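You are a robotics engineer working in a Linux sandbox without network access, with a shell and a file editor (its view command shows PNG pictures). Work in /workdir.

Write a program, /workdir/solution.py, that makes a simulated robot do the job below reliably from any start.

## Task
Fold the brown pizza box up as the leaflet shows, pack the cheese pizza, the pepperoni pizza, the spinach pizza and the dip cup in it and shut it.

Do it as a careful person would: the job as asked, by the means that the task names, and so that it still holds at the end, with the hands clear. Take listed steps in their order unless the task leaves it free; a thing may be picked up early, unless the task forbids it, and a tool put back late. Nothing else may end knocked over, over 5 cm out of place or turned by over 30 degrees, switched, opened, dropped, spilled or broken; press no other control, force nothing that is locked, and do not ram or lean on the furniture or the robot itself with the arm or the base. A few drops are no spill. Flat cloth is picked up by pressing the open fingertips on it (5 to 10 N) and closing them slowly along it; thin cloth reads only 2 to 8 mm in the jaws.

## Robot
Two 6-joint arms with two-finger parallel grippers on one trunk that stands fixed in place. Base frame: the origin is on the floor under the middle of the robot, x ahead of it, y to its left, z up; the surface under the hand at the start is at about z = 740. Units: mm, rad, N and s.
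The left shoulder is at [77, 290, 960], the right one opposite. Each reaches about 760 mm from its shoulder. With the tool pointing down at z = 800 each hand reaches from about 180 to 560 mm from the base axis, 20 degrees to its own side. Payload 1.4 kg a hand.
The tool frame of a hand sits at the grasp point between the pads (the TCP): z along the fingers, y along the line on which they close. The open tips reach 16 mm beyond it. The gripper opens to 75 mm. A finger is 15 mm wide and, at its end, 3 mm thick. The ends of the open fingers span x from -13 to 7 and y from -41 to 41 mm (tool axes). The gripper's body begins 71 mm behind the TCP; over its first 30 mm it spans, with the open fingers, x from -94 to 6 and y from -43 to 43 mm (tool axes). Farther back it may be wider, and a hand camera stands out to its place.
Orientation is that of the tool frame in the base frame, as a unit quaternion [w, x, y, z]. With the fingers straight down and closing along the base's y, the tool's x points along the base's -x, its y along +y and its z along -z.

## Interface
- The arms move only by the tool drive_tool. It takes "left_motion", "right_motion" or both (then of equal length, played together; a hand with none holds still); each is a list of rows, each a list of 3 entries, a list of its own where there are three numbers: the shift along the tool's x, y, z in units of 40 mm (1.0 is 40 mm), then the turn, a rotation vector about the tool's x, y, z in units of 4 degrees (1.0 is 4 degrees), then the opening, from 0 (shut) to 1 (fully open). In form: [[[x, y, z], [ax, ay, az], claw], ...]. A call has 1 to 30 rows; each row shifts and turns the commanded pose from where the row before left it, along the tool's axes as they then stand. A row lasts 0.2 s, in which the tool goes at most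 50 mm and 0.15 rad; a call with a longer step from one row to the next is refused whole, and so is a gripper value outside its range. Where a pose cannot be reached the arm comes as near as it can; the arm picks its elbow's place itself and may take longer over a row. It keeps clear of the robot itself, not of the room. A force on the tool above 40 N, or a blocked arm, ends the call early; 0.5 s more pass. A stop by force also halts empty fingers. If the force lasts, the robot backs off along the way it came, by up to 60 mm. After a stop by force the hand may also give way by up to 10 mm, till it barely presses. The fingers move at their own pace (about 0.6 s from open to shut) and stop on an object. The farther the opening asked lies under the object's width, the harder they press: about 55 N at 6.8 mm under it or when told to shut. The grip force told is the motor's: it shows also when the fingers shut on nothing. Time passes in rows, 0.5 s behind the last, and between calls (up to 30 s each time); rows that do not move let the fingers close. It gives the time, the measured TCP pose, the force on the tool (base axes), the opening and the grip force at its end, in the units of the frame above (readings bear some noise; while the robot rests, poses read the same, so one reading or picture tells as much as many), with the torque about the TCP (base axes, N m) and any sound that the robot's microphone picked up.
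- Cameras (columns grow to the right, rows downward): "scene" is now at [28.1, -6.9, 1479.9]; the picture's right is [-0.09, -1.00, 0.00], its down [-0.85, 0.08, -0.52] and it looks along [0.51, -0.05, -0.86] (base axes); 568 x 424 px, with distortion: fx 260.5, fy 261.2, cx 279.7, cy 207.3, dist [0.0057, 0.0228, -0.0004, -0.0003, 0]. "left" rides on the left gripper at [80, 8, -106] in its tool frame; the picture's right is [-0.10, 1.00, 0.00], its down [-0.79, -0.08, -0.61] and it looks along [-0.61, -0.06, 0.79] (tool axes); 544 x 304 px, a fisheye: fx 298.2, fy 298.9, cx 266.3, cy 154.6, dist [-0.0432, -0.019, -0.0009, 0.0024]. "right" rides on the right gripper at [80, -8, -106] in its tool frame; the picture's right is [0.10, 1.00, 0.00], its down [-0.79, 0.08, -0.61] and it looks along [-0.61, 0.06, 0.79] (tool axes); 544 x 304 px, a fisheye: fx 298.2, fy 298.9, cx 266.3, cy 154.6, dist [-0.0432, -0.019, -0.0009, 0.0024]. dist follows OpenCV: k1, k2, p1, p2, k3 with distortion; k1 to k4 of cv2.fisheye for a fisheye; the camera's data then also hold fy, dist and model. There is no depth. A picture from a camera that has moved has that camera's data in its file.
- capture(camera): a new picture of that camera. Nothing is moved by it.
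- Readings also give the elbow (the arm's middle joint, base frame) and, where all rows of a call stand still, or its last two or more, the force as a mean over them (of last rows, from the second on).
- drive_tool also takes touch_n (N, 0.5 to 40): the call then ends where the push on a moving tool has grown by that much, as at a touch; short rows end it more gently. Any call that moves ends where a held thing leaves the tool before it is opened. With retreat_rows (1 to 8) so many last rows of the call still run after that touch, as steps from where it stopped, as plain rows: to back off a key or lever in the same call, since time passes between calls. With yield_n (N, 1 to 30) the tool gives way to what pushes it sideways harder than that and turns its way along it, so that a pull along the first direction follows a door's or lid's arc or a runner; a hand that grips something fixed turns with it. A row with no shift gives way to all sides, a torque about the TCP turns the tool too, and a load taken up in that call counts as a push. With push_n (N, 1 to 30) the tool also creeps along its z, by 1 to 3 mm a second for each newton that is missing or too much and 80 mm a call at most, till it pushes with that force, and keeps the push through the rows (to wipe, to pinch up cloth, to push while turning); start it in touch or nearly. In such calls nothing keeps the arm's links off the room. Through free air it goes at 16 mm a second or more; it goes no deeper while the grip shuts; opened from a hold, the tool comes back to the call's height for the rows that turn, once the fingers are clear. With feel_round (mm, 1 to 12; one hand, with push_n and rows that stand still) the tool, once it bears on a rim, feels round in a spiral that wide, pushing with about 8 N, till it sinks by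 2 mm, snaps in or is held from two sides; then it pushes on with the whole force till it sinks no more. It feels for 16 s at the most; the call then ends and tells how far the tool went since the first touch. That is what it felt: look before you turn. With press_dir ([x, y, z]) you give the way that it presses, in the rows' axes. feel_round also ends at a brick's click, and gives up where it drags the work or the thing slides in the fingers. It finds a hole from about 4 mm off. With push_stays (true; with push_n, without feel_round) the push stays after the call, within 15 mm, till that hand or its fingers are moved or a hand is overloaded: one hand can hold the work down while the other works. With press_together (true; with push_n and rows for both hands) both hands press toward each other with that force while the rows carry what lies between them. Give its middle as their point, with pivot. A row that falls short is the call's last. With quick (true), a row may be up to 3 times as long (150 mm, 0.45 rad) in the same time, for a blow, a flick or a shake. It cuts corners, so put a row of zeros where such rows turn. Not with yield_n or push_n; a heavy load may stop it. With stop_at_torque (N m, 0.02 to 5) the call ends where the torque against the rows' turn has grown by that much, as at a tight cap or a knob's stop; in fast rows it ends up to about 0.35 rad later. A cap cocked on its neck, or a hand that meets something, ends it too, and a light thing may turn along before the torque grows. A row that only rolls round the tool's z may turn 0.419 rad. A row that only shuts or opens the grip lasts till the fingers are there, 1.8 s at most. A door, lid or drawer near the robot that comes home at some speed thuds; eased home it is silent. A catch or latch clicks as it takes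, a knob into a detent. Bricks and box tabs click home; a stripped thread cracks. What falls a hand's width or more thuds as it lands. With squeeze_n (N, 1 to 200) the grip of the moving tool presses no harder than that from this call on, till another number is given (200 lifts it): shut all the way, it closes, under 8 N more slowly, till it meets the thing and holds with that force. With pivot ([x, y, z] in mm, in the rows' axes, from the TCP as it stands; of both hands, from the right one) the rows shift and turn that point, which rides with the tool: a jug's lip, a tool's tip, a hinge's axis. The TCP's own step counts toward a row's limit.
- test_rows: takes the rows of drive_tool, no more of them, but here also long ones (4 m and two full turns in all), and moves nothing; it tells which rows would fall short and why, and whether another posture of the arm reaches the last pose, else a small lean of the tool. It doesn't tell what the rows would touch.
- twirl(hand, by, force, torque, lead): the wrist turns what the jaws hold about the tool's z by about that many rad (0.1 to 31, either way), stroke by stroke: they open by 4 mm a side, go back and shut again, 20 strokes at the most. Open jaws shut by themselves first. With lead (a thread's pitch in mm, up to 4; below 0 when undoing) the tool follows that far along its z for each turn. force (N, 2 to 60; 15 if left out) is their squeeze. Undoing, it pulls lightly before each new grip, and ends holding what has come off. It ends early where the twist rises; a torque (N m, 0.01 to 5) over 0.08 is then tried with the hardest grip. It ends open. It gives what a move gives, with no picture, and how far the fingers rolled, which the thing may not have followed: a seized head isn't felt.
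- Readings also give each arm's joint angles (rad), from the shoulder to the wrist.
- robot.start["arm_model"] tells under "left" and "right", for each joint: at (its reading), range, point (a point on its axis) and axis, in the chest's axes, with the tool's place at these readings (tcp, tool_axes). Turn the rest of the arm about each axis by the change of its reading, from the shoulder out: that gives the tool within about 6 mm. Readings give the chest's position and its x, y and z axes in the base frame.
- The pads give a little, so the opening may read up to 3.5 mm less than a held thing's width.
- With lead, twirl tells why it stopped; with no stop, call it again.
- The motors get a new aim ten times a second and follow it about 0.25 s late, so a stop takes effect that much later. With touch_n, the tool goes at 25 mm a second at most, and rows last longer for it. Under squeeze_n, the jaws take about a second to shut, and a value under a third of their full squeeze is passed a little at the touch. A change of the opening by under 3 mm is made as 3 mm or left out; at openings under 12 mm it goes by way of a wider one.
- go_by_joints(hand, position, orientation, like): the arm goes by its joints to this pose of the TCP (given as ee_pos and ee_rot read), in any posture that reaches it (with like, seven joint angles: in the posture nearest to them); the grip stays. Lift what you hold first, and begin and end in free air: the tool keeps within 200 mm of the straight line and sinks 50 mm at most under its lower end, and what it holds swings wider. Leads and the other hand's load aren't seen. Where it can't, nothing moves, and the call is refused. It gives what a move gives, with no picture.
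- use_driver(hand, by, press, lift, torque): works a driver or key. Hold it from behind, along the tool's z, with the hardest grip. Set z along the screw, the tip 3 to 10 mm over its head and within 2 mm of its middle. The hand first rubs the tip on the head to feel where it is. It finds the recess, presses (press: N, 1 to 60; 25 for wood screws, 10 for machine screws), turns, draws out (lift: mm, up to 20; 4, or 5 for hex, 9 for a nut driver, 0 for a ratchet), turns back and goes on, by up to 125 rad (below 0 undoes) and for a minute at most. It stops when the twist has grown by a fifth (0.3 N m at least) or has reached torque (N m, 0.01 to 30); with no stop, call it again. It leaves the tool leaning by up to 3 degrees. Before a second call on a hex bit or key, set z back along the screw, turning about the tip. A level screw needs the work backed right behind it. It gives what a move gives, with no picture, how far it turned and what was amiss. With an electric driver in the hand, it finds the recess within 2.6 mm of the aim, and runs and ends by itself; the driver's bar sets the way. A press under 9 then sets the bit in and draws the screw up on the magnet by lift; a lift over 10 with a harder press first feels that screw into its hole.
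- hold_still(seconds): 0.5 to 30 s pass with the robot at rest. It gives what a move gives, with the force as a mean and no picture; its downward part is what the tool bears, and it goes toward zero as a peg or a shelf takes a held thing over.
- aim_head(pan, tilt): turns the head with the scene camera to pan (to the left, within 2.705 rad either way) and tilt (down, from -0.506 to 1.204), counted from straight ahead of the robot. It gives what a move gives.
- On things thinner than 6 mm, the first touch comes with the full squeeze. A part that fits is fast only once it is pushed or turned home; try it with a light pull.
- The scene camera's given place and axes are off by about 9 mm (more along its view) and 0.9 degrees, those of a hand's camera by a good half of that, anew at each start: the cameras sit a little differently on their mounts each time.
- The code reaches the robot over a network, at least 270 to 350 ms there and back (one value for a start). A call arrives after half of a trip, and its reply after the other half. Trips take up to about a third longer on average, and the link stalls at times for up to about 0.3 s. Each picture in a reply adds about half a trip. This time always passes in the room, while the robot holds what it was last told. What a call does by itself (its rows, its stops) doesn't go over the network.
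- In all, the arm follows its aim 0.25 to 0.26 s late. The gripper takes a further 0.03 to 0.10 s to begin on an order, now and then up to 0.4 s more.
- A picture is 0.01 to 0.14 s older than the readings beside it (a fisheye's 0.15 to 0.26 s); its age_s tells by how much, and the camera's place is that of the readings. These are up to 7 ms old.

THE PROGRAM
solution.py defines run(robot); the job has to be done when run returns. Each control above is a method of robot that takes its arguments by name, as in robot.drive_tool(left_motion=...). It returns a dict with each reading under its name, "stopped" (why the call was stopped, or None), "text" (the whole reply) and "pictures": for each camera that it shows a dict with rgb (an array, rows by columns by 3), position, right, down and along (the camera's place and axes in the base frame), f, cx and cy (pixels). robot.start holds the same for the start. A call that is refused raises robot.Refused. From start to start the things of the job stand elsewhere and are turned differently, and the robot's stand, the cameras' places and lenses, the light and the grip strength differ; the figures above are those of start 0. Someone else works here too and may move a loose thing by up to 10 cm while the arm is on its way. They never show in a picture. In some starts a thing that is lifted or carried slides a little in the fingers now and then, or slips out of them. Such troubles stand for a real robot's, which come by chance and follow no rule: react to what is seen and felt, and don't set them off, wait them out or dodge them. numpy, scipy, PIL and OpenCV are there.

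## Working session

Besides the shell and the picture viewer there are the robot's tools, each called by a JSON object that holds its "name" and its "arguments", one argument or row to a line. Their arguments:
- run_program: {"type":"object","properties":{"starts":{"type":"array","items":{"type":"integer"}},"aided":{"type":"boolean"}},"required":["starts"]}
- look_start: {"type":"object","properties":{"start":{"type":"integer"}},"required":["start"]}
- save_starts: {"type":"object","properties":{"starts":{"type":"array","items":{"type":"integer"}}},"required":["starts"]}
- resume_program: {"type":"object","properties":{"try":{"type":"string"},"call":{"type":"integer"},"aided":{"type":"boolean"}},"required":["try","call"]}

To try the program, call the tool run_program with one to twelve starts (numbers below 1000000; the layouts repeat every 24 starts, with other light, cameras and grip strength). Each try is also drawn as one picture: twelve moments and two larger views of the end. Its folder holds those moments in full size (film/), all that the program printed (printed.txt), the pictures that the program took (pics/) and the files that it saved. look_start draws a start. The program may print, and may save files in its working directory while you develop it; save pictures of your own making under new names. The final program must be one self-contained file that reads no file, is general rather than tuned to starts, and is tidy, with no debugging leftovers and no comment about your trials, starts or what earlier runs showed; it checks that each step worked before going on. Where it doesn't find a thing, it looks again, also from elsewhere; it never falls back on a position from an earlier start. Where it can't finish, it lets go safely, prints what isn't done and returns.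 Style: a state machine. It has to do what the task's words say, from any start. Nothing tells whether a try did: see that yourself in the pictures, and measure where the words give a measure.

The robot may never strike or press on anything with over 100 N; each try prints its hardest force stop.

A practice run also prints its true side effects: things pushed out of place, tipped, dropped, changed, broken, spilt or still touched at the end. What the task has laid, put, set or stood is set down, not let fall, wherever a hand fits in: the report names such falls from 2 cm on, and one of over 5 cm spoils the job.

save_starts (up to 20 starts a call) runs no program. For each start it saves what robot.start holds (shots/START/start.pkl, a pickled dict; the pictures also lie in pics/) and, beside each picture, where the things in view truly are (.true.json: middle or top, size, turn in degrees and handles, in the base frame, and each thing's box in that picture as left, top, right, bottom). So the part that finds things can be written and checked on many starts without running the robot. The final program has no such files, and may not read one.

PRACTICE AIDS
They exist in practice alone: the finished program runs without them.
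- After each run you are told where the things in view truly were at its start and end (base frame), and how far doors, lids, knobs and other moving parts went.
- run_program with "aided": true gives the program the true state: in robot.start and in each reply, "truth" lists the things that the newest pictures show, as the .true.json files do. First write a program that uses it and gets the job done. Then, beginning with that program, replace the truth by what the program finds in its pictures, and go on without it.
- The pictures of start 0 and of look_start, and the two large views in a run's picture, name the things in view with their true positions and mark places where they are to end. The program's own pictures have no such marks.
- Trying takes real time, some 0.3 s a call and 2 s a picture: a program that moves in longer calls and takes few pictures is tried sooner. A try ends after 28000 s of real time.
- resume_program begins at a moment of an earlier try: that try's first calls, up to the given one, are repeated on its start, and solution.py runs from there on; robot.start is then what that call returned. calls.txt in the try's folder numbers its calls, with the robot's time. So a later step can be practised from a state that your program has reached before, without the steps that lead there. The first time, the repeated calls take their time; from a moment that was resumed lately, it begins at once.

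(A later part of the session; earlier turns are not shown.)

```bash
cd /workdir && cat src/f_hands.py
```

```text
# ---------------------------------------------------------------- what the hands do

def leanings(tilts, ways=8, rolls=8):
    """Tool axes that lean from plumb by each of these tilts, all ways round and in all rolls, and the tilt of each."""
    circle = lambda n: rot(Z, np.arange(n) * 360 / n)[:, :, 0]
    pairs = [(rot(axis, tilt) @ plumb(way), tilt) for tilt in tilts for axis in circle(ways if tilt else 1) for way in circle(rolls)]
    return tuple(np.array(part) for part in zip(*pairs))


class Crease:
    """The crease of a panel, across from a point of its free edge."""
    SPRING = .026    # N mm for each degree that it is bent from its rest and each mm of its length

    def __init__(self, box, name, spot):
        _, at, out, _ = PANELS[name]
        flat = box.folded({name: 0})
        self.name, self.width = name, (spot - at) @ out
        self.foot = flat.place(name, spot - out * self.width)
        self.out, self.up = flat.ways(name)
        self.length = np.ptp(PANELS[name][3] @ np.cross(out, Z)[:2])
        self.rest = box.angles[name]

    def along(self, angle):
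        return self.out * np.cos(np.radians(angle)) + self.up * np.sin(np.radians(angle))

    def normal(self, angle):
        return self.along(angle + 90)

    def at(self, angle, radius, behind=0.):
        return self.foot + self.along(angle) * radius - self.normal(angle) * behind

    def angle_of(self, point):
        return np.degrees(np.arctan2((point - self.foot) @ self.up, (point - self.foot) @ self.out)) % 360

    def moment(self, angle):
        """What it takes to bend it so far: it springs, and beyond a limit it also takes a set."""
        return self.SPRING * self.length * np.clip(angle - self.rest, 0, .4 * angle + 7)

    def scoop(self, sign, lean, end, hangs, pry):
        """Strokes by which the outer finger of the open hand takes a panel up and bends it over. A panel that lies on the table is
        first pried up by a push of so many newtons on its edge, so that the finger can get under it."""
        def aim(angle, under, push, shift=0 * Z, bears=1):
            grip = np.interp(angle, (55, 100), (1, .45))
            tip = V(4, 37.5 * grip * sign, 16)
            point = self.at(angle, self.width) - np.interp(angle, (35, 90), (under, 12)) * Z
            point = point if angle < 90 else self.at(angle, self.width - np.interp(angle, (90, 120), (12, 16)), 1.5)
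            level = np.interp(angle, (35, 60, 120, 145, 170), (push, *bend * V(1, 1, .74, .32)))
            level *= np.clip((angle - self.rest + 10) / 50, 0, 1) if self.rest > 30 else 1
            force = Z * np.interp(angle, (0, 10, 45, 100, 130, 170), (3, 8, 7, 0, -.9 * bend, -1.6 * bend)) - self.out * level
            force = force * bears if point[2] > TABLE + .5 or hangs else V(*force[:2] * bears, -7)
            return Aim(point + shift, rot(self.out, lean) @ plumb(self.out, sign * Y, tip), grip, tip, force, springy=angle > 65)

        strokes, start, bend = [], self.rest * (self.rest > 15), 1.8 * self.length / self.width
        if not start and not hangs:
            up = [aim(angle, 1.5, pry) for angle in range(5, 36, 5)]
            up += [aim(30, 1.5, 12), aim(25, 1.5, 4), aim(22, 1.5, 0, 15 * self.out, 0)]
            strokes = [[aim(0, 1.5, 0, 8 * self.out, 0)], [aim(0, 1.5, 6), aim(0, 1.5, .9 * pry)], up]
            start = 9
        under = 8 if hangs else min(1.5 + self.width * np.sin(np.radians(start)), 12)
        marks = [start] + [mark for mark in (40, 76, 96, 114, 125, 135, 145, 155) if start + 15 < mark < end - 5] + [end]
        arcs = [[aim(angle, under, 10) for angle in np.linspace(a, b, int((b - a) / 6) + 2)[1:]] for a, b in zip(marks, marks[1:])]
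        arcs[0][:1] = aim(start, under, 12).steps_to(arcs[0][0], 8)
        if end > 130:
            arcs.append([arcs[-1][-1].but(force=2.6 * bend * self.normal(end + 8), springy=False)])
        back = np.linspace(end, .6 * end - 18, 6)[1:]
        return [*strokes, [aim(start, under, 0, (12 + start / 20) * self.out, 0)], [aim(start, under, 12)], *arcs,
                [aim(angle, 12, 0, bears=max(2 - k, 0) / 3) for k, angle in enumerate(back)]
                + [aim(back[-1], 12, 0, 5 * self.out + 25 * Z, 0)]]

    def roll(self, sign, lean, first, end, rest, righting):
        """Strokes by which a hand takes an upright ear loosely between its fingers, from above, and rolls it round its crease.
        To spare the wrist's range, the hand stands aslant to the ear till that has reached the first angle.
        The roll pushes a loose side out, so the hand at last pinches the ear and draws the side in by so many degrees."""
        down = np.cross(self.out, self.up) * -np.sign(np.cross(self.out, self.up)[2])

        def aim(angle, grip=.2, pushes=1):
            slant = np.clip(first - angle, 0, 48)
            R = lean @ frame(down, sign * self.along(angle + slant))
            play = max(6 - slant / 25 - 10 * abs(R[:, 2] @ self.normal(angle)) / (R[:, 2] @ down), 0)
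            return Aim(self.at(angle, 38, -play * pushes) + 9.5 * down, R, grip + .25 * np.tan(np.radians(slant)), V(2, 0, 6), squeeze=10)

        way = [aim(angle) for angle in np.linspace(self.rest, end, 20)[1:]]
        way[-1] = way[-1].but(force=self.normal(end) * self.moment(end) / 38, exact=True)
        held = aim(rest, 0, 0)
        drawn = held.shifted(np.radians(righting) * (30 * self.along(90) + 46 * down))
        righted = [held] * 6 + held.steps_to(drawn.but(force=3 * down), 6) + [drawn.but(force=3 * down)] * 10
        return [[aim(self.rest, .5, 0)], [aim(self.rest, .2, 0)], way,
                [aim(angle, .2, 0) for angle in np.linspace(end, rest, 8)] + (righted if righting else [])
                + [drawn.but(grip=.35)] * 2 + [held.shifted(-35 * down, grip=.35)]]


class Front(Crease):
    """The front wall, the wall top and the inner wall, which roll up together. The curl is the sum of the upper two creases."""
    SPRING, INNER = .04, 44.2

    def __init__(self, box, x):
        super().__init__(box, 'front wall', V(x, -144.5, 0))
        self.curl = box.angles['wall top'] + box.angles['inner wall']

    def touch(self, wall, curl, radius, behind=0.):
        """A point of the inner wall, and the force there that holds all three creases so."""
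        top = 3.5 * self.along(wall + np.clip(curl - 10, curl / 2, 96))
        knee = self.at(wall, self.width) + top
        point = knee + top + radius * self.along(wall + curl) - behind * self.normal(wall + curl)
        levers = np.cross(np.cross(self.out, self.up), [point - self.foot, point - knee])
        moments = self.moment(wall), np.interp(curl - self.curl, (0, 24, 100), (0, 170, 250))
        return point, levers.T @ np.linalg.solve(levers @ levers.T + 30 * np.eye(2), moments)

    def scoop(self, sign, lean):
        """Strokes by which the outer finger of the open hand pries the edge up, gets under it and bends all three creases."""
        def aim(wall, curl, under, push, shift=0 * Z, bears=1):
            grip = np.interp(wall + curl, (70, 130), (1, .45))
            tip = V(4, 37.5 * grip * sign, 16)
            point, force = self.touch(wall, curl, self.INNER) if wall + curl < 90 else self.touch(wall, curl, self.INNER - 12, 1.5)
            force = force - np.interp(wall, (20, 50), (push, 0)) * unit(point - self.foot) + np.interp(wall, (30, 55), (5, 0)) * Z
            point = point - np.interp(wall + curl, (40, 89, 90), (under, max(under, 12 * (under > 2)), 0)) * Z
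            force = force * bears if point[2] > TABLE + .5 else V(*force[:2] * bears, -7)
            return Aim(point + shift, rot(self.out, lean) @ plumb(self.out, sign * Y, tip), grip, tip, force)

        strokes, wall, curl = [], self.rest, self.curl
        if wall + curl / 2 < 14:
            beside, grasp = aim(0, 0, 1.5, 0, 8 * self.out, 0), [aim(0, 0, 1.5, 11)]
            pry = lambda *pairs: [aim(0, 0, 1.5, 7)] + [aim(a, .9 * a, 1.5, push) for a, push in pairs]
            strokes = [[beside], grasp, pry((2, 5), (4, 5), (7, 5), (4, 4), (2, 2)) + [aim(1, 1, 1.5, 0, 3 * self.out, 0), beside], grasp,
                       pry(*((a, 5) for a in (2, 4, 7, 10, 14, 18, 22, 26, 30)), (22, 3), (15, 1)) + [aim(12, 8, 1.5, 0, 6 * self.out, 0)]]
            wall, curl = 8, 2
        way = [(a, np.interp(a, (wall, 45, 90), (curl, max(curl, 36), 66))) for a in np.arange(90, wall + 2, -5)[::-1]]
        way += [(90, c) for c in range(72, 103, 6)]
        arc = [aim(a, c, 12, 2) for a, c in way]
        back = [aim(a, c, 12, 0, bears=max(1 - k / 4, 0)) for k, (a, c) in enumerate(np.linspace(way[-1], (45, 42), 7))]
        return [*strokes, [aim(wall, curl, 12, 0, 9 * self.out, 0)], [aim(wall, curl, 12, 3)], arc[:5], arc[5:-6], arc[-6:],
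                back + [back[-1].shifted(8 * self.out + 25 * Z)]]

    def tuck(self, sign, lean):
        """Strokes by which one finger curls the inner wall over and down, while the other comes to bear on the front wall's top.
        The jaws shut aslant, which lifts the inner wall, so that its tabs slide over the floor and do not jam."""
        corner = self.at(90, self.width + .5, 1.5)

        def aim(wall, curl, behind=1.5):
            point, force = self.touch(wall, curl, 33, behind)
            slant = np.interp(curl, (105, 145), (0, 17))
            R = rot(np.cross(Z, self.out), -slant) @ rot(self.out, lean) @ plumb(np.cross(self.out, Z) * sign)
            grip = (58 if curl <= 100 else (point - corner) @ R[:, 1] * sign + np.interp(curl, (118, 145), (19, 0))) / 75
            tip = V(4, (37.5 * grip + np.interp(wall + curl, (150, 180), (3, 0))) * sign, 16)
            force = force if curl < 100 else -np.interp(curl, (120, 145), (1, 4)) * self.out - np.interp(curl, (125, 145), (8, 13)) * Z
            return Aim(point, R, grip, tip, force)

        way = np.linspace((self.rest, self.curl), (90, np.clip(self.curl + 34, 78, 98)), 9)
        last = aim(90, 155).by_tip(TIPS).but(force=-4 * self.out - 6 * Z, squeeze=45)
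        shut = last.shifted(7 * sign * -last.R[:, 1], grip=0., force=-5 * self.out - 12 * Z)
        seated = shut.shifted(4 * self.out + Z, R=rot(np.cross(self.out, Z), 10) @ shut.R, force=-3 * self.out - 18 * Z)
        away = seated.but(grip=.5, force=0 * Z)
        return [[aim(*way[0], 14).but(force=0 * Z)], [aim(*pair) for pair in way], [aim(90, c) for c in range(int(way[-1][1]) + 6, 121, 6)],
                [aim(90, c) for c in range(125, 156, 5)], [last, last.towards(shut, .5)] + [shut] * 8, [seated] * 4,
                [seated.but(squeeze=13)] * 6, [seated.but(squeeze=8)] * 6, [away] * 3 + [away.shifted(-38 * away.R[:, 2])]]


class Lid(Crease):
    """The back wall and the lid, which rise together, and the flap at their end. The slope is the sum of the first two creases."""
    LENGTH, FLAP = 183.3, 39.3

    def __init__(self, box):
        super().__init__(box, 'back wall', V(0, 144.4, 0))
        self.slope, self.flap = self.rest + box.angles['lid'], box.angles['flap']
        self.hinge = np.cross(self.out, Z)

    def touch(self, wall, slope, radius, behind=0.):
        return self.at(wall, self.width) + radius * self.along(slope) - behind * self.normal(slope)

    def push(self, sign, lean, wall, slope, radius, tilt, grip=0., off=0.):
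        """The aim of a hand whose upper finger stands on the lid's outside."""
        R = rot(self.out, lean) @ rot(self.hinge, -tilt) @ plumb(self.out, sign * Y)
        return Aim(self.touch(wall, slope, radius, 2 + off), R, grip, V(2, -sign * (37.5 * grip + 2), 16))

    def lift(self, sign, lean):
        """Strokes by which a hand lifts the lid by its flap, so that it stays off the table, then gets under it,
        slides down past its crease and brings the back wall upright."""
        def pinch(slope, grip=0., off=0.):
            along = self.along(slope + self.flap)
            R = rot(self.normal(slope + self.flap), lean) @ frame(-along, sign * self.hinge)
            return Aim(self.touch(.4 * slope, slope, self.LENGTH) + (self.FLAP - 17 + off) * along, R, grip, squeeze=14)

        def aim(wall, slope, radius, bears=1):
            tilt = np.interp(slope, (30, 58), (38, 62))
            under = (self.LENGTH - radius) * np.tan(np.radians(max(102 - tilt - slope, 0)))
            pushed = self.push(self.roll_of(pinch(0)), 0, wall, slope, radius, tilt, off=min(under, 25))
            return pushed.but(force=bears * self.normal(slope) * self.moment(wall) / (radius + self.width))

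        def way(*marks):
            return [aim(*mark) for a, b in zip(marks, marks[1:]) for mark in np.linspace(a, b, 6)[1:]]

        start, under, raised, near = max(self.slope, 0), (5, 11, 163), (30, 58, 163), (50, 61, -2)
        first, back = aim(*under, 0), [aim(wall, wall + 11, -4, 0) for wall in (80, 65, 50)]
        strokes = [[pinch(start, .6, 30), pinch(start, .6)], [pinch(start)] * 4, [pinch(slope) for slope in np.linspace(start, 58, 12)[1:]],
                   [pinch(slope) for slope in (46, 34, 22)] + [pinch(20, .5)] * 2 + [pinch(20, .5, 35)]] if self.slope < 14 else []
        return [*strokes, [first.shifted(60 * self.out + 130 * Z), first.shifted(60 * self.out), first], way(under, raised),
                way(raised, (37, 62, 90), near), way(near, (70, 81, -6), (93, 104, -6)), back + [back[-1].shifted(150 * self.out + 50 * Z)]]

    def roll_of(self, aim):
        return np.sign(aim.R[:, 1] @ self.out)

    def lower(self, sign, lean, slope, wall=90):
        """The aim of an open hand whose lower finger keeps the back wall upright, so that the wings pass the ears,
        while its upper finger pushes the lid over."""
        tilt = np.interp(slope, (55, 80, 113, 122, 140, 156, 172), (62, 72, 72, 65, 49, 36, 24))
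        upper = np.interp(slope, (60, 110, 130, 180), (0, 1.3, 3.2, 4.2))
        lower = np.interp(wall, (60, 90), (0, 4)) * np.interp(slope, (113, 150), (1, 0))
        pushed = self.push(sign, lean, wall, slope, 55, tilt, np.interp(slope, (125, 155), (.92, .78)))
        return pushed.but(force=upper * self.normal(slope) - lower * self.out)

    def felt_by(self, hand):
        """How far the box has slid toward its back, and the lid's slope, from the fingertips of the hand that lowers it."""
        tip = hand.aim.tip
        slid = (hand.now(tip * [1, 0, 1] - np.sign(tip) * Y * hand.width / 2).point - self.foot) @ self.out - CARD / 2
        lever = hand.now(tip).point - self.at(90, self.width) - slid * self.out
        return slid, np.degrees(np.arctan2(lever @ Z, lever @ self.out) % (2 * np.pi) + 1 / norm(lever))

    def guide(self, before, height, push=0., tilt=-1.):
        """The aim of open fingers whose sides make a steep ramp for the flap's edge, so far before the lid's crease and so high."""
        point = self.foot - before * self.out + (height - CARD / 2) * Z
        return Aim(point, frame(rot(self.hinge, tilt) @ -Z, self.out), .9, V(6, 0, 15), push * self.out)


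class Hands(Rig):
    """Looks, presses and folds."""
    AXES, TILTS = leanings((0, 15, 30, 42, 54))
< truncated lines 229-273 >
...:
                self.move(hand, hand.aim.shifted(-Z * min(short / 2, 4)), speed=1.5, still=2)

    def expect_box(self):
        """Makes sure that nobody has moved the box since it was last looked at."""
        if self.whereabouts(self.view(), [self.box], 130, 300):
            raise Trouble('the box is not where it was')

    def whereabouts(self, view, guesses, span, margin=60):
        """The box's rough place if a view shows it, by that margin, away from where it is thought to be, else None."""
        plan = Plan(view)
        turned = [guess.moved(*guess.centre[:2], guess.yaw + turn) for guess in guesses for turn in range(-48, 49, 3)]
        score, box = plan.search(turned, span)
        if self.box: say('whereabouts', (box.centre - self.box.centre)[:2], box.yaw - self.box.yaw, score - plan.search(guesses, 4)[0])
        return box if not self.box or score > plan.search(guesses, 4)[0] + margin else None

    def find_box(self, view, guesses, span):
        """Fits the box, in one of these states, to a view: at the likeliest place, else where it was, else at the place
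        that any one of the states suggests. Tells whether it is found."""
        known, doubt, free = self.box, self.doubt, list(self.outcomes[-1])
        for states in (guesses, [], *([guess] for guess in guesses[::-1])):
            self.box, self.doubt = known, doubt.copy()
            if found := states and self.whereabouts(view, states, span):
                self.box = found
                self.unsettle(span / 13, 3)
            if self.box:
                placed = [guess.moved(*self.box.centre[:2], self.box.yaw) for guess in guesses if guess.lid_side == self.box.lid_side]
                self.box = fold_to_fit([view], placed, free, (20, 10, 5)) if free else placed[0]
                if self.fit(view, skip=free):
                    return True
        self.box, self.doubt = known, doubt
        return False

    def let_up(self, *hands):
        """Ends a press without dragging the card."""
        self.follow({hand: [hand.aim.shifted(4 * Z, force=0 * Z), hand.aim.shifted(30 * Z, force=0 * Z)] for hand in hands}, speed=9)

    def bearing(self, stance, aims):
        """The aims of a working hand and of the other, which presses the card down and bears against it.
        The level part of each force is turned toward that other hand, so that the box does not swing round."""
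        pairs = []
        for aim in aims:
            level, toward = aim.force * [1, 1, 0], unit((stance.point - aim.point) * [1, 1, 0])
            if not stance.grip and level @ toward > .8 * norm(level) > 0:
                level = toward * (level @ level) / (level @ toward)
            pairs.append((aim.but(force=level + aim.force[2] * Z), stance.but(force=stance.force[2] * Z - .6 * level)))
        return zip(*pairs)

    def work(self, hand, aims, **options):
        holder = self.other(hand)
        self.follow(dict(zip((hand, holder), self.bearing(holder.aim, aims))), **options)

    def viewpoints(self, hand, targets, distances):
        """Aims from which the hand's camera sees one of the targets just ahead of the open fingers, and their joints."""
        R = self.AXES[self.TILTS < 45][:, None, None]
        offset = hand.mount[0] - TIPS + V(-.44, 0, .9) * V(*distances)[:, None]
        points = np.array(targets)[:, None] - apply(R, offset)
        R = np.broadcast_to(R, (*points.shape, 3)).reshape(-1, 3, 3)
        points = points.reshape(-1, 3)
        q, other = hand.joints(points, R, TIPS), self.other(hand)
        good = np.flatnonzero((slack(q) > 8) & (points[:, 2] > TABLE + 75))
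        good = good[(self.clearance(hand, q[good], 1, self.obstacles()) > 25)
                    & (gap(hand.balls(q[good], 1, GUARD), other.balls(other.sent, other.aim.grip, GUARD)) > 25)]
        return [Aim(points[i], R[i], 1.) for i in good], q[good]

    def look_from(self, hand, aim):
        self.travel(hand, aim)
        self.move(hand, aim, still=2)
        return self.view(hand)

    def vantage(self, names, earlier):
        """The hand and the aim, away from those of the earlier views, from which the edges best show how these creases stand.
        An edge shows well by its flutes or against the table."""
        box, options = self.box, []
        moving = box.carried(names[:1])
        motions = np.array([box.folded({name: box.angles[name] + 1}).rim[0] - box.rim[0] for name in names])
        target = box.rim[0][box.CUT & moving].mean(0)
        for hand in self.hands:
            for aim in self.viewpoints(hand, [target], (200, 250))[0]:
                view = hand.lens_at(aim)
                index, point, across, backed = view.outline(box, box.CUT)
                ground = view.on_level(point, TABLE)
                clear = ~backed & (ground[:, 0] > self.table_edge + 10) & (self.before_leaflet(ground) > 0)
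                weight = np.where(clear | ((box.rim[2][index] * unit(view.p - point)).sum(1) > .4), 1, .3)
                shifts = ((view.project(point + motions[:, index]) - view.project(point)) * across).sum(-1) * weight * moving[index]
                told = np.linalg.slogdet(shifts @ shifts.T + np.eye(len(names)))[1] / len(names)
                told += np.log((clear & ~moving[index]).sum() + 10)
                told -= sum(6 * max(.7 - norm(unit(view.p - target) - unit(other.p - target)), 0) for other in earlier)
                options.append((told - abs(hand.command(aim) - hand.q).max() / 5, hand, aim))
        for _, hand, aim in sorted(options, key=lambda option: -option[0])[:20]:
            if self.route(hand, aim)[2] > 5:
                return hand, aim
        raise Trouble('no hand can get a view of the box')

    def calibrate(self, hand, looks=6):
        """Looks at the flat blank from the postures that show much of it and tell most about the arm's errors."""
        first, views = 12 * self.hands.index(hand), []
        aims, q = self.viewpoints(hand, [self.box.at(x, y) for x in (-50, 50) for y in (-110, 0, 120, 250)], (230, 290))
        shown = np.array([hand.lens_at(aim).shows(self.box.rim[0][self.box.CUT][::6], 20).mean() for aim in aims])
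        seen = np.array([hand.dependence(joints) for joints in q]) / np.repeat([1.2, .3], 3)[:, None]
        known, told = np.linalg.inv(self.doubt[first:first + 12, first:first + 12]), seen.transpose(0, 2, 1) @ seen
        for _ in range(looks):
            choice = (np.linalg.slogdet(known + told)[1] - .25 * abs(q - hand.q).max(1) - 6 * np.maximum(.55 - shown, 0)).argmax()
            known, shown[choice] = known + told[choice], 0
            views.append(self.look_from(hand, aims[choice]))
        shifts = [shift for view in views if (shift := hand.camera_shift(view)) is not None]
        hand.shift = np.median(shifts, 0) if shifts else hand.shift
        for view in views:
            hand.place_camera(view)
            looks -= self.fit(view, least=.75)
        if looks > 2:
            raise Trouble(f'the {hand.name} camera does not find the blank')

    def drag(self, goal, spots):
        """Slides the box to the goal with both hands pressed on it, each on one of its flat spots. They creep on the card,
        so they go farther than it does, and the more so where it has stayed behind before."""
        box, stance, avoid = self.box, {}, None
        shift = 1.3 * (goal.centre - box.centre) + 8 * min(self.failures, 3) * unit(goal.centre - box.centre)
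        way = [box.moved(*(box.centre + shift * share)[:2], box.yaw + (goal.yaw - box.yaw) * share * 1.5) for share in np.linspace(0, 1, 7)]
        for hand, flat in zip(self.hands[::-box.lid_side], spots):
            ends = np.array([[end.at(x, y, CARD) for x, y in flat] for end in (box, way[-1])])
            reach = norm((ends - hand.arm.base)[..., :2])
            nearest = ends[..., 0].min(0)
            costs = np.maximum(reach - 430, 0).sum(0) / 40 + np.maximum(375 - nearest, 0) / 6 + 99 * (nearest < self.table_edge + 20)
            _, aim = self.stances(hand, ends[0], costs, self.obstacles(), avoid)
            if aim is None:
                raise Trouble('no place to press on the box')
            spot = (aim.point - box.centre) @ box.axes
            stance[hand] = spot, aim
            avoid = hand.sweep([aim.but(point=step.at(*spot)) for step in way])
        for hand, (_, aim) in stance.items():
            self.press(hand, aim, 10)
        plans = {}
        for hand, (spot, _) in stance.items():
            points = [hand.aim.point + step.at(*spot) - box.at(*spot) for step in way]
            pulls = 4.3 * unit(np.gradient(points, axis=0))
            plans[hand] = [hand.aim.but(point=point, force=pull - 10 * Z) for point, pull in zip(points, pulls)]
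        self.box = goal
        self.unsettle(10, 2.5)
        self.follow(plans, speed=8, still=2)
        for _ in range(2):
            lags = {hand: (aims[-1].point - hand.now().point) * [1, 1, 0] for hand, aims in plans.items()}
            self.follow({hand: [hand.aim.shifted((lag + 4 * unit(lag)) * (lag @ hand.aim.force > 0))] for hand, lag in lags.items()},
                        speed=6, still=2)
        self.follow({hand: [hand.aim.but(point=hand.now().point, force=-10 * Z)] for hand in plans}, speed=8)
        self.let_up(*self.hands)

    def brace(self, worker, aims, spots, boxes, limit, grip):
        """The cost and the aim of the best press for the other hand while the worker goes through its aims.
        Shut fingertips have to stand in the line of the push; the arms had better not cross, nor press close to the table's edge."""
        points = np.array([self.box.at(x, y, CARD) for x, y in spots])
        start = max(aims, key=lambda aim: norm(aim.force[:2]))
        off_line = np.degrees(np.arccos(np.clip(unit((points - start.point)[:, :2]) @ unit(start.force[:2]), -1, 1))) * (not grip)
        costs = (off_line / 16) ** 2 + norm(points - start.point) / 150 + self.variety(len(points))
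        costs += np.maximum((points - start.point)[:, 1] * worker.arm.side - 40, 0) / 30
        costs += np.maximum(self.table_edge + 45 - points[:, 0], 0) / 8
        costs[(points[:, 0] < self.table_edge + 15 + 35 * grip) | (off_line > 33)] = np.inf
        for thing, foot in self.feet.items():
            costs[norm(points - foot) < thing.width / 2 + 12 + 37 * grip] = np.inf
        hands, (centres, radii) = (worker, self.other(worker)), worker.sweep(aims)
        for margin in (0, 8, 16, 30):
            cost, stance = self.stances(hands[1], points, costs, self.obstacles(*boxes), (centres, radii + margin), limit, grip)
            if not stance or min(gap(*(hand.balls(hand.command(aim), aim.grip, GUARD) for hand, aim in zip(hands, pair)))
                                 for pair in zip(*self.bearing(stance.but(force=-25 * Z), aims))) > 13:
                return cost, stance
        return limit, None

    def strain(self, hand, aims):
        """How awkward these aims are for a hand; endless where it cannot go through them."""
        q = np.array([hand.joints(aim.point, aim.R, aim.tip) for aim in aims])
        loaded = min(slack(hand.command(aim)) for aim in aims)
        if slack(q).min() < 2 or loaded < -2:
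            return np.inf
        grips, loose = np.array([aim.grip for aim in aims]), self.obstacles(None)
        standing = self.box.folded(dict.fromkeys(self.outcomes[-1], 0)).balls
        over = gap(hand.balls(q, grips, HULL[HULL[:, 3] < -45]), standing).min()
        room = min(self.clearance(hand, q, grips, loose).min(), gap(hand.ends(q, grips), loose).min() - 3, over - 3)
        if room < -1:
            return np.inf
        return max(20 - slack(q).min(), 0) / 8 + max(3 - loaded, 0) / 2 + max(6 - room, 0) / 4 + max(22 - over, 0) / 10

    def variety(self, size=None):
        """A little chance in the costs, so that a step that has failed is tried in another way."""
        return self.chance.random(size) * min(self.failures, 3)

    def team(self, options, spots, boxes, grip=0.):
        """Of the options (cost, hand, parts of its aims), the best together with a press of the other hand on one of the spots."""
        best = 20., None
        options = [(cost + self.strain(hand, sum(parts, [])[::2]) + self.variety(), hand, parts) for cost, hand, parts in options]
        for cost, hand, parts in sorted(options, key=lambda option: option[0])[:16]:
            if cost + 1 < best[0]:
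                aims = sum((part[::-3] for part in parts), [parts[0][0], parts[0][0].shifted(25 * Z)])
                more, stance = self.brace(hand, aims, spots, boxes, best[0] - cost, grip)
                if stance:
                    best = cost + more, (hand, parts, stance)
        if best[1] is None:
            raise NoRoom('the two hands find no room')
        hand, parts, stance = best[1]
        say('team', round(best[0], 1), hand.name, (parts[0][0].point - self.box.centre) @ self.box.axes, parts[0][0].R[:, 2].round(2).tolist(), 'holder', (stance.point - self.box.centre) @ self.box.axes, stance.R[:, 2].round(2).tolist())
        return best[1]

    def bend(self, hand, strokes, stance, press, dwell, far_enough=lambda tip: False, more=0.):
        """One hand presses the card down; the other makes its strokes on a panel till its fingertip has gone far enough, with so many
        newtons more than planned where the card springs. It dwells before the last stroke, which lets the panel go."""
        holder, first, offset, slips = self.other(hand), strokes[0][0].but(force=0 * Z), 0 * Z, 0
        self.park(hand)
        self.unsettle(3, 1)
        self.press(holder, stance, press)
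        self.expect_box()
        self.travel(hand, first.shifted(22 * Z))
        if strokes[0][0].force[2] < 0 and self.land(hand, first):
            offset = (hand.now(first.tip).point[2] - TABLE) * Z
        for stroke in strokes[:-1]:
            aims = [aim.shifted(offset, force=aim.force + more * aim.springy * unit(aim.force * [1, 1, 0])) for aim in stroke]
            self.work(hand, aims, speed=5, squeeze_n=stroke[-1].squeeze)
            peek(hand, 'stroke')
            tip = hand.now(hand.aim.tip).point
            if hand.aim.springy and far_enough(tip):
                break
            ahead = (tip - hand.aim.point) @ unit(hand.aim.force * [1, 1, 0])
            more += .15 * (np.clip(ahead, 0, 12) - ahead) * hand.aim.springy
            slips = (slips + 1) * (ahead > 20)
            if slips > 1 or ahead > 45:
                self.work(hand, [hand.aim.but(force=0 * Z)], speed=10)
                raise Trouble('the finger has slipped off the card')
        for _ in range(2 * hand.aim.exact):
            self.work(hand, [hand.aim.shifted(.8 * np.clip(aims[-1].point - hand.now(hand.aim.tip).point, -8, 8))], speed=3, still=2)
        peek(hand, 'over', 0)
        self.wait(dwell)
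        self.work(hand, strokes[-1], speed=10, squeeze_n=strokes[-1][-1].squeeze)
        self.assume()
        self.park(hand)
        self.let_up(holder)
```

```bash
cd /workdir && cat src/a_geometry.py src/c_box.py src/b_arm.py
```

```text
"""Folds the brown pizza box up, packs three pizzas and the dip cup in it and shuts it. Units: mm, N, degrees unless named rad."""
import itertools
import re
from collections import Counter
from dataclasses import dataclass, field, replace
from functools import cached_property

import cv2
import numpy as np
from scipy.spatial.distance import cdist
from scipy.spatial.transform import Rotation

X, Y, Z = np.eye(3)
HANDS = ('left', 'right')
TABLE = 740.
BOARD = 12.


class Trouble(Exception):
    """A step did not go as it should."""


class NoRoom(Trouble):
    """A step cannot be done where the box stands."""


def V(*values):
    return np.array(values, float)


def norm(v):
    return np.linalg.norm(v, axis=-1)


def unit(v):
    v = np.asarray(v, float)
    return v / (norm(v)[..., None] + 1e-12)


def spin(axis, rad):
    """Rotation matrices about one axis, for an angle or an array of angles."""
    x, y, z = unit(axis)
    k = V([0, -z, y], [z, 0, -x], [-y, x, 0])
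    rad = np.asarray(rad, float)[..., None, None]
    return np.eye(3) + np.sin(rad) * k + (1 - np.cos(rad)) * (k @ k)


def rot(axis, degrees):
    return spin(axis, np.radians(degrees))


def rotvec(R):
    return Rotation.from_matrix(R).as_rotvec()


def rotmat(w):
    return Rotation.from_rotvec(w).as_matrix()


def apply(R, v):
    return (R @ np.asarray(v, float)[..., None])[..., 0]


def frame(z, x):
    """Axes with z as given and x as near to the given x as can be."""
    z = unit(z)
    x = unit(x - z * np.dot(x, z))
    return np.c_[x, np.cross(z, x), z]


# ---------------------------------------------------------------- the box

CARD = 3.


def mirrored(half):
    return half + [(-x, y) for x, y in half[::-1]]


def blank():
    """The panels: parent, a point of the crease, the way out from it, outline. Flat, from the base's middle, y toward the lid."""
    panels = {'base': (None, (0, 0), (0, 1), mirrored([(91.5, -96.6), (91.5, 96.6)])),
              'front wall': ('base', (0, -96.6), (0, -1), mirrored([(93, -144.5), (93, -96.6)])),
              'wall top': ('front wall', (0, -144.5), (0, -1), mirrored([(89, -151.5), (89, -144.5)])),
              'inner wall': ('wall top', (0, -151.5), (0, -1), mirrored([(86.4, -195.7), (89, -151.5)])),
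              'back wall': ('base', (0, 96.6), (0, 1), mirrored([(92, 96.6), (92, 144.4)])),
              'lid': ('back wall', (0, 144.4), (0, 1), mirrored([(87, 144.4), (87, 327.7)])),
              'flap': ('lid', (0, 327.7), (0, 1), mirrored([(82.5, 327.7), (70.7, 367)]))}
    for end, sign in (('near ', -1), ('far ', 1)):
        for name, parent, at, out, outline in (
                ('side', 'base', (91.5, 0), (1, 0), [(91.5, -93), (140, -93), (140, 93), (91.5, 93)]),
                ('front ear', end + 'side', (0, -93), (0, -1), [(94.5, -151.7), (128, -151.7), (138, -131), (138, -93), (94.5, -93)]),
                ('back ear', end + 'side', (0, 93), (0, 1), [(94.5, 93), (138, 93), (138, 130), (128, 148), (94.5, 148)]),
                ('tab', 'inner wall', (0, -195.7), (0, -1), [(34, -198.7), (66, -198.7), (68, -195.7), (32, -195.7)]),
                ('wing', 'lid', (87, 0), (1, 0),
                 [(87, 150), (97, 152), (108, 161), (119, 177), (127.7, 198), (127.7, 304.5), (87, 321.3)])):
            panels[end + name] = (parent, (sign * at[0], at[1]), (sign * out[0], out[1]), [(sign * x, y) for x, y in outline[::sign]])
    return {name: (parent, V(*at, 0), V(*out, 0), V(*outline)) for name, (parent, at, out, outline) in panels.items()}


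PANELS = blank()
NAMES = list(PANELS)


def within(name, flat):
    """Which of the flat points lie on that panel."""
    corners = PANELS[name][3]
    sides = np.roll(corners, -1, 0) - corners
    inward = sides[:, ::-1] * [-1, 1]
    return (flat[..., :2] @ inward.T > (corners * inward).sum(1)).all(-1)


def borders(pitch=4.):
    """Points along the panels' borders: panel, place, direction, outward normal, and whether it is a cut edge."""
    rows = []
    for i, name in enumerate(NAMES):
        corners = PANELS[name][3]
        for a, b in zip(corners, np.roll(corners, -1, 0)):
            t, n = unit(b - a), int(norm(b - a) / pitch)
            rows += [(i, *(a + (b - a) * (k + .5) / n), 0, *t, 0, t[1], -t[0], 0) for k in range(n)]
    rows = np.array(rows)
    cut = ~np.any([within(name, rows[:, 1:4] + .3 * rows[:, 7:]) for name in NAMES], 0)
    return rows[:, 0].astype(int), rows[:, 1:4], rows[:, 4:7], rows[:, 7:], cut


class Box:
    """Where the box's base lies and how far each crease is folded. Its x points away from the robot, its y to the lid."""
    OWNER, POINT, ALONG, OUT, CUT = borders()

    def __init__(self, x, y, yaw, lid_side, angles=None):
        self.centre, self.yaw, self.lid_side = V(x, y, TABLE), yaw, lid_side
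        self.angles = dict(angles or dict.fromkeys(NAMES, 0.))

    @staticmethod
    def range_of(name):
        return -50 if name.endswith(('ear', 'flap')) else 0, 95 if 'wall' in name else 125

    def moved(self, x, y, yaw):
        return Box(x, y, yaw, self.lid_side, self.angles)

    def folded(self, angles):
        return Box(*self.centre[:2], self.yaw, self.lid_side, {**self.angles, **angles})

    @cached_property
    def axes(self):
        return rot(Z, self.yaw) * [1, self.lid_side, 1]

    def at(self, x, y, z=0.):
        return self.centre + self.axes @ V(x, y, z)

    def holds(self, point):
        return (abs((point - self.centre) @ self.axes)[:2] < 72).all()

    def folds(self, names):
        return sum(self.angles[name] for name in names)

    @cached_property
    def frames(self):
        """For each panel the axes and origin that take it from the flat blank to its place."""
        frames = {None: (self.axes, self.centre + Z * CARD / 2)}
        for name, (parent, at, out, _) in PANELS.items():
            (R, origin), fold = frames[parent], rot(np.cross(out, Z), self.angles[name])
            frames[name] = (R @ fold, origin + R @ (at - fold @ at))
        return [frames[name] for name in NAMES]

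    def place(self, name, flat):
        """Where a point of a panel is; flat z counts from the card's middle toward the box's inside."""
        R, origin = self.frames[NAMES.index(name)]
        return origin + R @ flat

    def ways(self, name):
        """A panel's way out from its crease, and its normal toward the box's inside."""
        R = self.frames[NAMES.index(name)][0]
        return R @ PANELS[name][2], R[:, 2]

    @cached_property
    def rim(self):
        """The border points in place, with their direction, outward normal and their panel's normal."""
        R, origin = (np.array(part)[self.OWNER] for part in zip(*self.frames))
        return apply(R, self.POINT) + origin, apply(R, self.ALONG), apply(R, self.OUT), R[:, :, 2]

    def carried(self, names):
        """Which border points move with the creases of these panels."""
        moves = {None: False}
        for name, (parent, *_) in PANELS.items():
            moves[name] = name in names or moves[parent]
        return np.array([moves[name] for name in NAMES])[self.OWNER]

    @cached_property
    def balls(self):
        """Small balls all over the panels that stand up."""
        points = [self.rim[0][::2]]
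        for (R, origin), (*_, corners) in zip(self.frames, PANELS.values()):
            grid = np.stack(np.meshgrid(*(np.arange(a + 12, b, 24) for a, b in zip(corners.min(0), corners.max(0)))), -1)
            points.append(origin + grid.reshape(-1, 2) @ R[:, :2].T)
        points = np.concatenate(points)
        return np.r_[[self.centre], points[points[:, 2] > TABLE + 5]], 2.

    def hits(self, eye, points, owners):
        """The share of the way from the eye to each point at which that ray first meets a panel other than the point's owner."""
        share = np.full(points.shape[:-1], np.inf)
        for i, (R, origin) in enumerate(self.frames):
            start, ray = (eye - origin) @ R, (points - eye) @ R
            k = -start[2] / np.where(abs(ray[..., 2]) < 1e-6, 1e-6, ray[..., 2])
            met = within(NAMES[i], start + ray * k[..., None]) & (k > 0) & (owners != i)
            share = np.where(met, np.minimum(share, k), share)
        return share


# ---------------------------------------------------------------- the arms' geometry

WRIST = V(-44, 0, -166)                          # where the last two joint axes meet, in tool axes
TIPS = V(2, 0, 16)                               # the end of the shut fingers
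PADS = V(1, 0, 10)                               # the middle of what they hold
STIFFNESS = V(290, 400, 260, 20, 18, 8)          # of the joints, N m / rad
LOWEST = np.radians([-150, -88, 30, -88, -88, -118])
HIGHEST = np.radians([150, 118, 175, 88, 88, 118])


class Arm:
    """Closed-form kinematics of one arm. Joints: swing, shoulder, elbow, wrist pitch, wrist tilt, roll (rad); all take arrays."""
    UPPER, FORE, DROP, BEND = 264., 252.2, 74., np.radians(13.77)

    def __init__(self, side):
        self.side = side
        self.base = V(60, 300 * side, 960)

    def links(self, q):
        """Axes of the upper arm, forearm, wrist link and tool, and the places of shoulder, elbow, wrist pitch, wrist and TCP."""
        q = np.moveaxis(np.asarray(q, float), -1, 0)
        swing = spin(Z, q[0])
        upper, fore, drop = (swing @ spin(Y, a) for a in (q[1], q[1] + q[2] - self.BEND, q[1] + q[2] + q[3]))
        tool = drop @ spin(X, q[4]) @ spin(Z, q[5])
        shoulder = self.base + 20 * swing[..., 0]
        elbow = shoulder + self.UPPER * upper[..., 2]
        pitch = elbow + self.FORE * fore[..., 2]
        wrist = pitch + self.DROP * drop[..., 2]
        return (upper, fore, drop, tool), (shoulder, elbow, pitch, wrist, wrist - tool @ WRIST)

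    def pose(self, q):
        axes, places = self.links(q)
        return places[4], axes[3]

    def joints(self, p, R):
        """Joint angles for a pose of the TCP; NaN where it is too far."""
        w = p + R @ WRIST - self.base
        swing = np.arctan2(w[..., 1], w[..., 0])
        M = spin(Z, -swing) @ R
        pitch = np.arctan2(M[..., 0, 2], M[..., 2, 2]) % (2 * np.pi)
        out, up = np.hypot(w[..., 0], w[..., 1]) - 20 - self.DROP * np.sin(pitch), w[..., 2] - self.DROP * np.cos(pitch)
        c = (out ** 2 + up ** 2 - self.UPPER ** 2 - self.FORE ** 2) / (2 * self.UPPER * self.FORE)
        bend = np.arccos(np.where(abs(c) <= 1, c, np.nan))
        shoulder = np.arctan2(out, up) - np.arctan2(self.FORE * np.sin(bend), self.UPPER + self.FORE * np.cos(bend))
        elbow = bend + self.BEND
        return np.stack([swing, shoulder, elbow, pitch - shoulder - elbow, -np.arcsin(np.clip(M[..., 1, 2], -1, 1)),
                         np.arctan2(M[..., 1, 0], M[..., 1, 1])], -1)

    def jacobian(self, q, point):
        """How a point of the tool moves (mm) and how the tool turns (rad) for each rad of each joint."""
        (upper, _, drop, tool), (shoulder, elbow, pitch, wrist, _) = self.links(q)
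        axes = np.array([Z, upper[:, 1], upper[:, 1], upper[:, 1], drop[:, 0], tool[:, 2]])
        return np.r_[np.cross(axes, point - np.array([self.base, shoulder, elbow, pitch, wrist, wrist])).T, axes.T]

    def balls(self, q, grip, table):
        """Centres and radii of the balls in a table like GUARD."""
        (_, fore, drop, tool), (_, _, pitch, wrist, tcp) = self.links(q)
        link = np.tile(table[:, 0].astype(int), 2)
        half = table[:, 1:4] + np.multiply.outer(grip, table[:, 5])[..., None] * Y
        axes, origins = np.stack([tool, drop, fore], -3), np.stack([tcp, wrist, pitch], -2)
        return origins[..., link, :] + apply(axes[..., link, :, :], np.concatenate([half, half * [1, -1, 1]], -2)), np.tile(table[:, 4], 2)


# Pairs of balls, left and right of a link (0 tool, 1 wrist link, 2 forearm): link, x, y, z, radius, more y with open fingers.
# GUARD is what the robot keeps clear of itself, HULL what must not touch the room; HULL leaves out the fingers' ENDS.
GUARD = V([0, -16, 3, 5, 6, 37], [0, -9, 21, -21, 4, 37], [0, 1, 28, -61, 4, 37], [0, -87, 22, -58, 11, 36], [0, -94, 19, -83, 6, 5],
          [0, -20, 41, -96, 4, 0], [0, -46, 0, -156, 31, 2], [0, 89, 0, -131, 8, 0], [0, 86, 7, -108, 5, 0], [0, 28, 10, -117, 2, 0],
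          [1, -74, 7, 7, 25, 0], [1, -12, 5, -34, 35, 0], [1, 16, 18, -4, 12, 0], [1, -71, 4, -21, 28, 0],
          [2, 1, 6, 4, 43, 0], [2, 21, 17, -4, 26, 0], [2, 12, 6, -46, 23, 0], [2, -18, 0, -41, 40, 0], [2, -28, 0, -104, 34, 0],
          [2, -33, 7, -150, 33, 0], [2, -47, 36, -210, 53, 0], [2, -3, 30, -252, 49, 0])
HULL = V([0, -20, 4, -12, 3, 37], [0, -27, 5, -22, 5, 37], [0, -36, 6, -32, 5, 37], [0, -45, 8, -42, 5, 37], [0, -56, 9, -49, 6, 37],
         [0, -67, 10, -55, 6, 35], [0, -78, 11, -61, 6, 32], [0, -88, 12, -66, 7, 28], [0, 0, 4, -12, 6, 37], [0, -1, 7, -24, 6, 37],
         [0, 0, 12, -37, 6, 37], [0, 0, 18, -50, 7, 37], [0, -2, 26, -65, 8, 20], [0, -16, 9, -30, 6, 37], [0, -22, 15, -48, 7, 37],
         [0, -40, 18, -60, 7, 37], [0, -85, 35, -82, 10, 0], [0, -64, 35, -82, 10, 0], [0, -44, 35, -82, 10, 0], [0, -23, 35, -82, 10, 0],
         [0, -3, 35, -82, 10, 0], [0, -85, 12, -82, 10, 0], [0, -3, 12, -82, 10, 0], [0, -44, 10, -120, 28, 0], [0, 80, 12, -108, 24, 0],
         [0, 40, 10, -108, 14, 0], *GUARD[10:19])
ENDS = V([0, 0, 2, 11, 6, 37], [0, -10, 2, 4, 6, 37])


def joined(*parts):
    """Several sets of balls as one."""
    return (np.concatenate([centres for centres, _ in parts], -2),
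            np.concatenate([np.broadcast_to(radii, centres.shape[-2]) for centres, radii in parts]))


def gap(a, b):
    """The least gap between the balls a (with any leading axes) and all of the balls b."""
    points, centres, radii = a[0].reshape(-1, 3), b[0].reshape(-1, 3), np.broadcast_to(b[1], b[0].shape[:-1]).ravel()
    least = [(cdist(part, centres) - radii).min(1, initial=999) for part in np.array_split(points, len(points) // 500 + 1)]
    return (np.concatenate(least).reshape(a[0].shape[:-1]) - a[1]).min(-1)


def body_gap(balls):
    """The least gap to the plate that carries the arms and to their mounts."""
    (x, y, z), radii = np.moveaxis(balls[0], -1, 0), balls[1]
    plate = np.hypot(np.maximum(x - 164, 0), np.maximum(abs(z - 831) - 37, 0))
    mounts = np.hypot(np.maximum(np.hypot(x - 60, abs(y) - 300) - 69, 0), np.maximum(abs(z - 930) - 60, 0))
    return (np.minimum(plate, mounts) - radii).min(-1)


def plumb(way, tool_way=X, tip=TIPS):
    """Tool axes that put this point of the tool straight below the wrist, with that axis of the tool toward that way."""
    return frame(-Z, way) @ frame(tip - WRIST, tool_way).T


def slack(q):
    """Degrees left to the nearest joint limit; very negative out of reach."""
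    return np.nan_to_num(np.degrees(np.minimum(q - LOWEST, HIGHEST - q).min(-1)), nan=-999)
```

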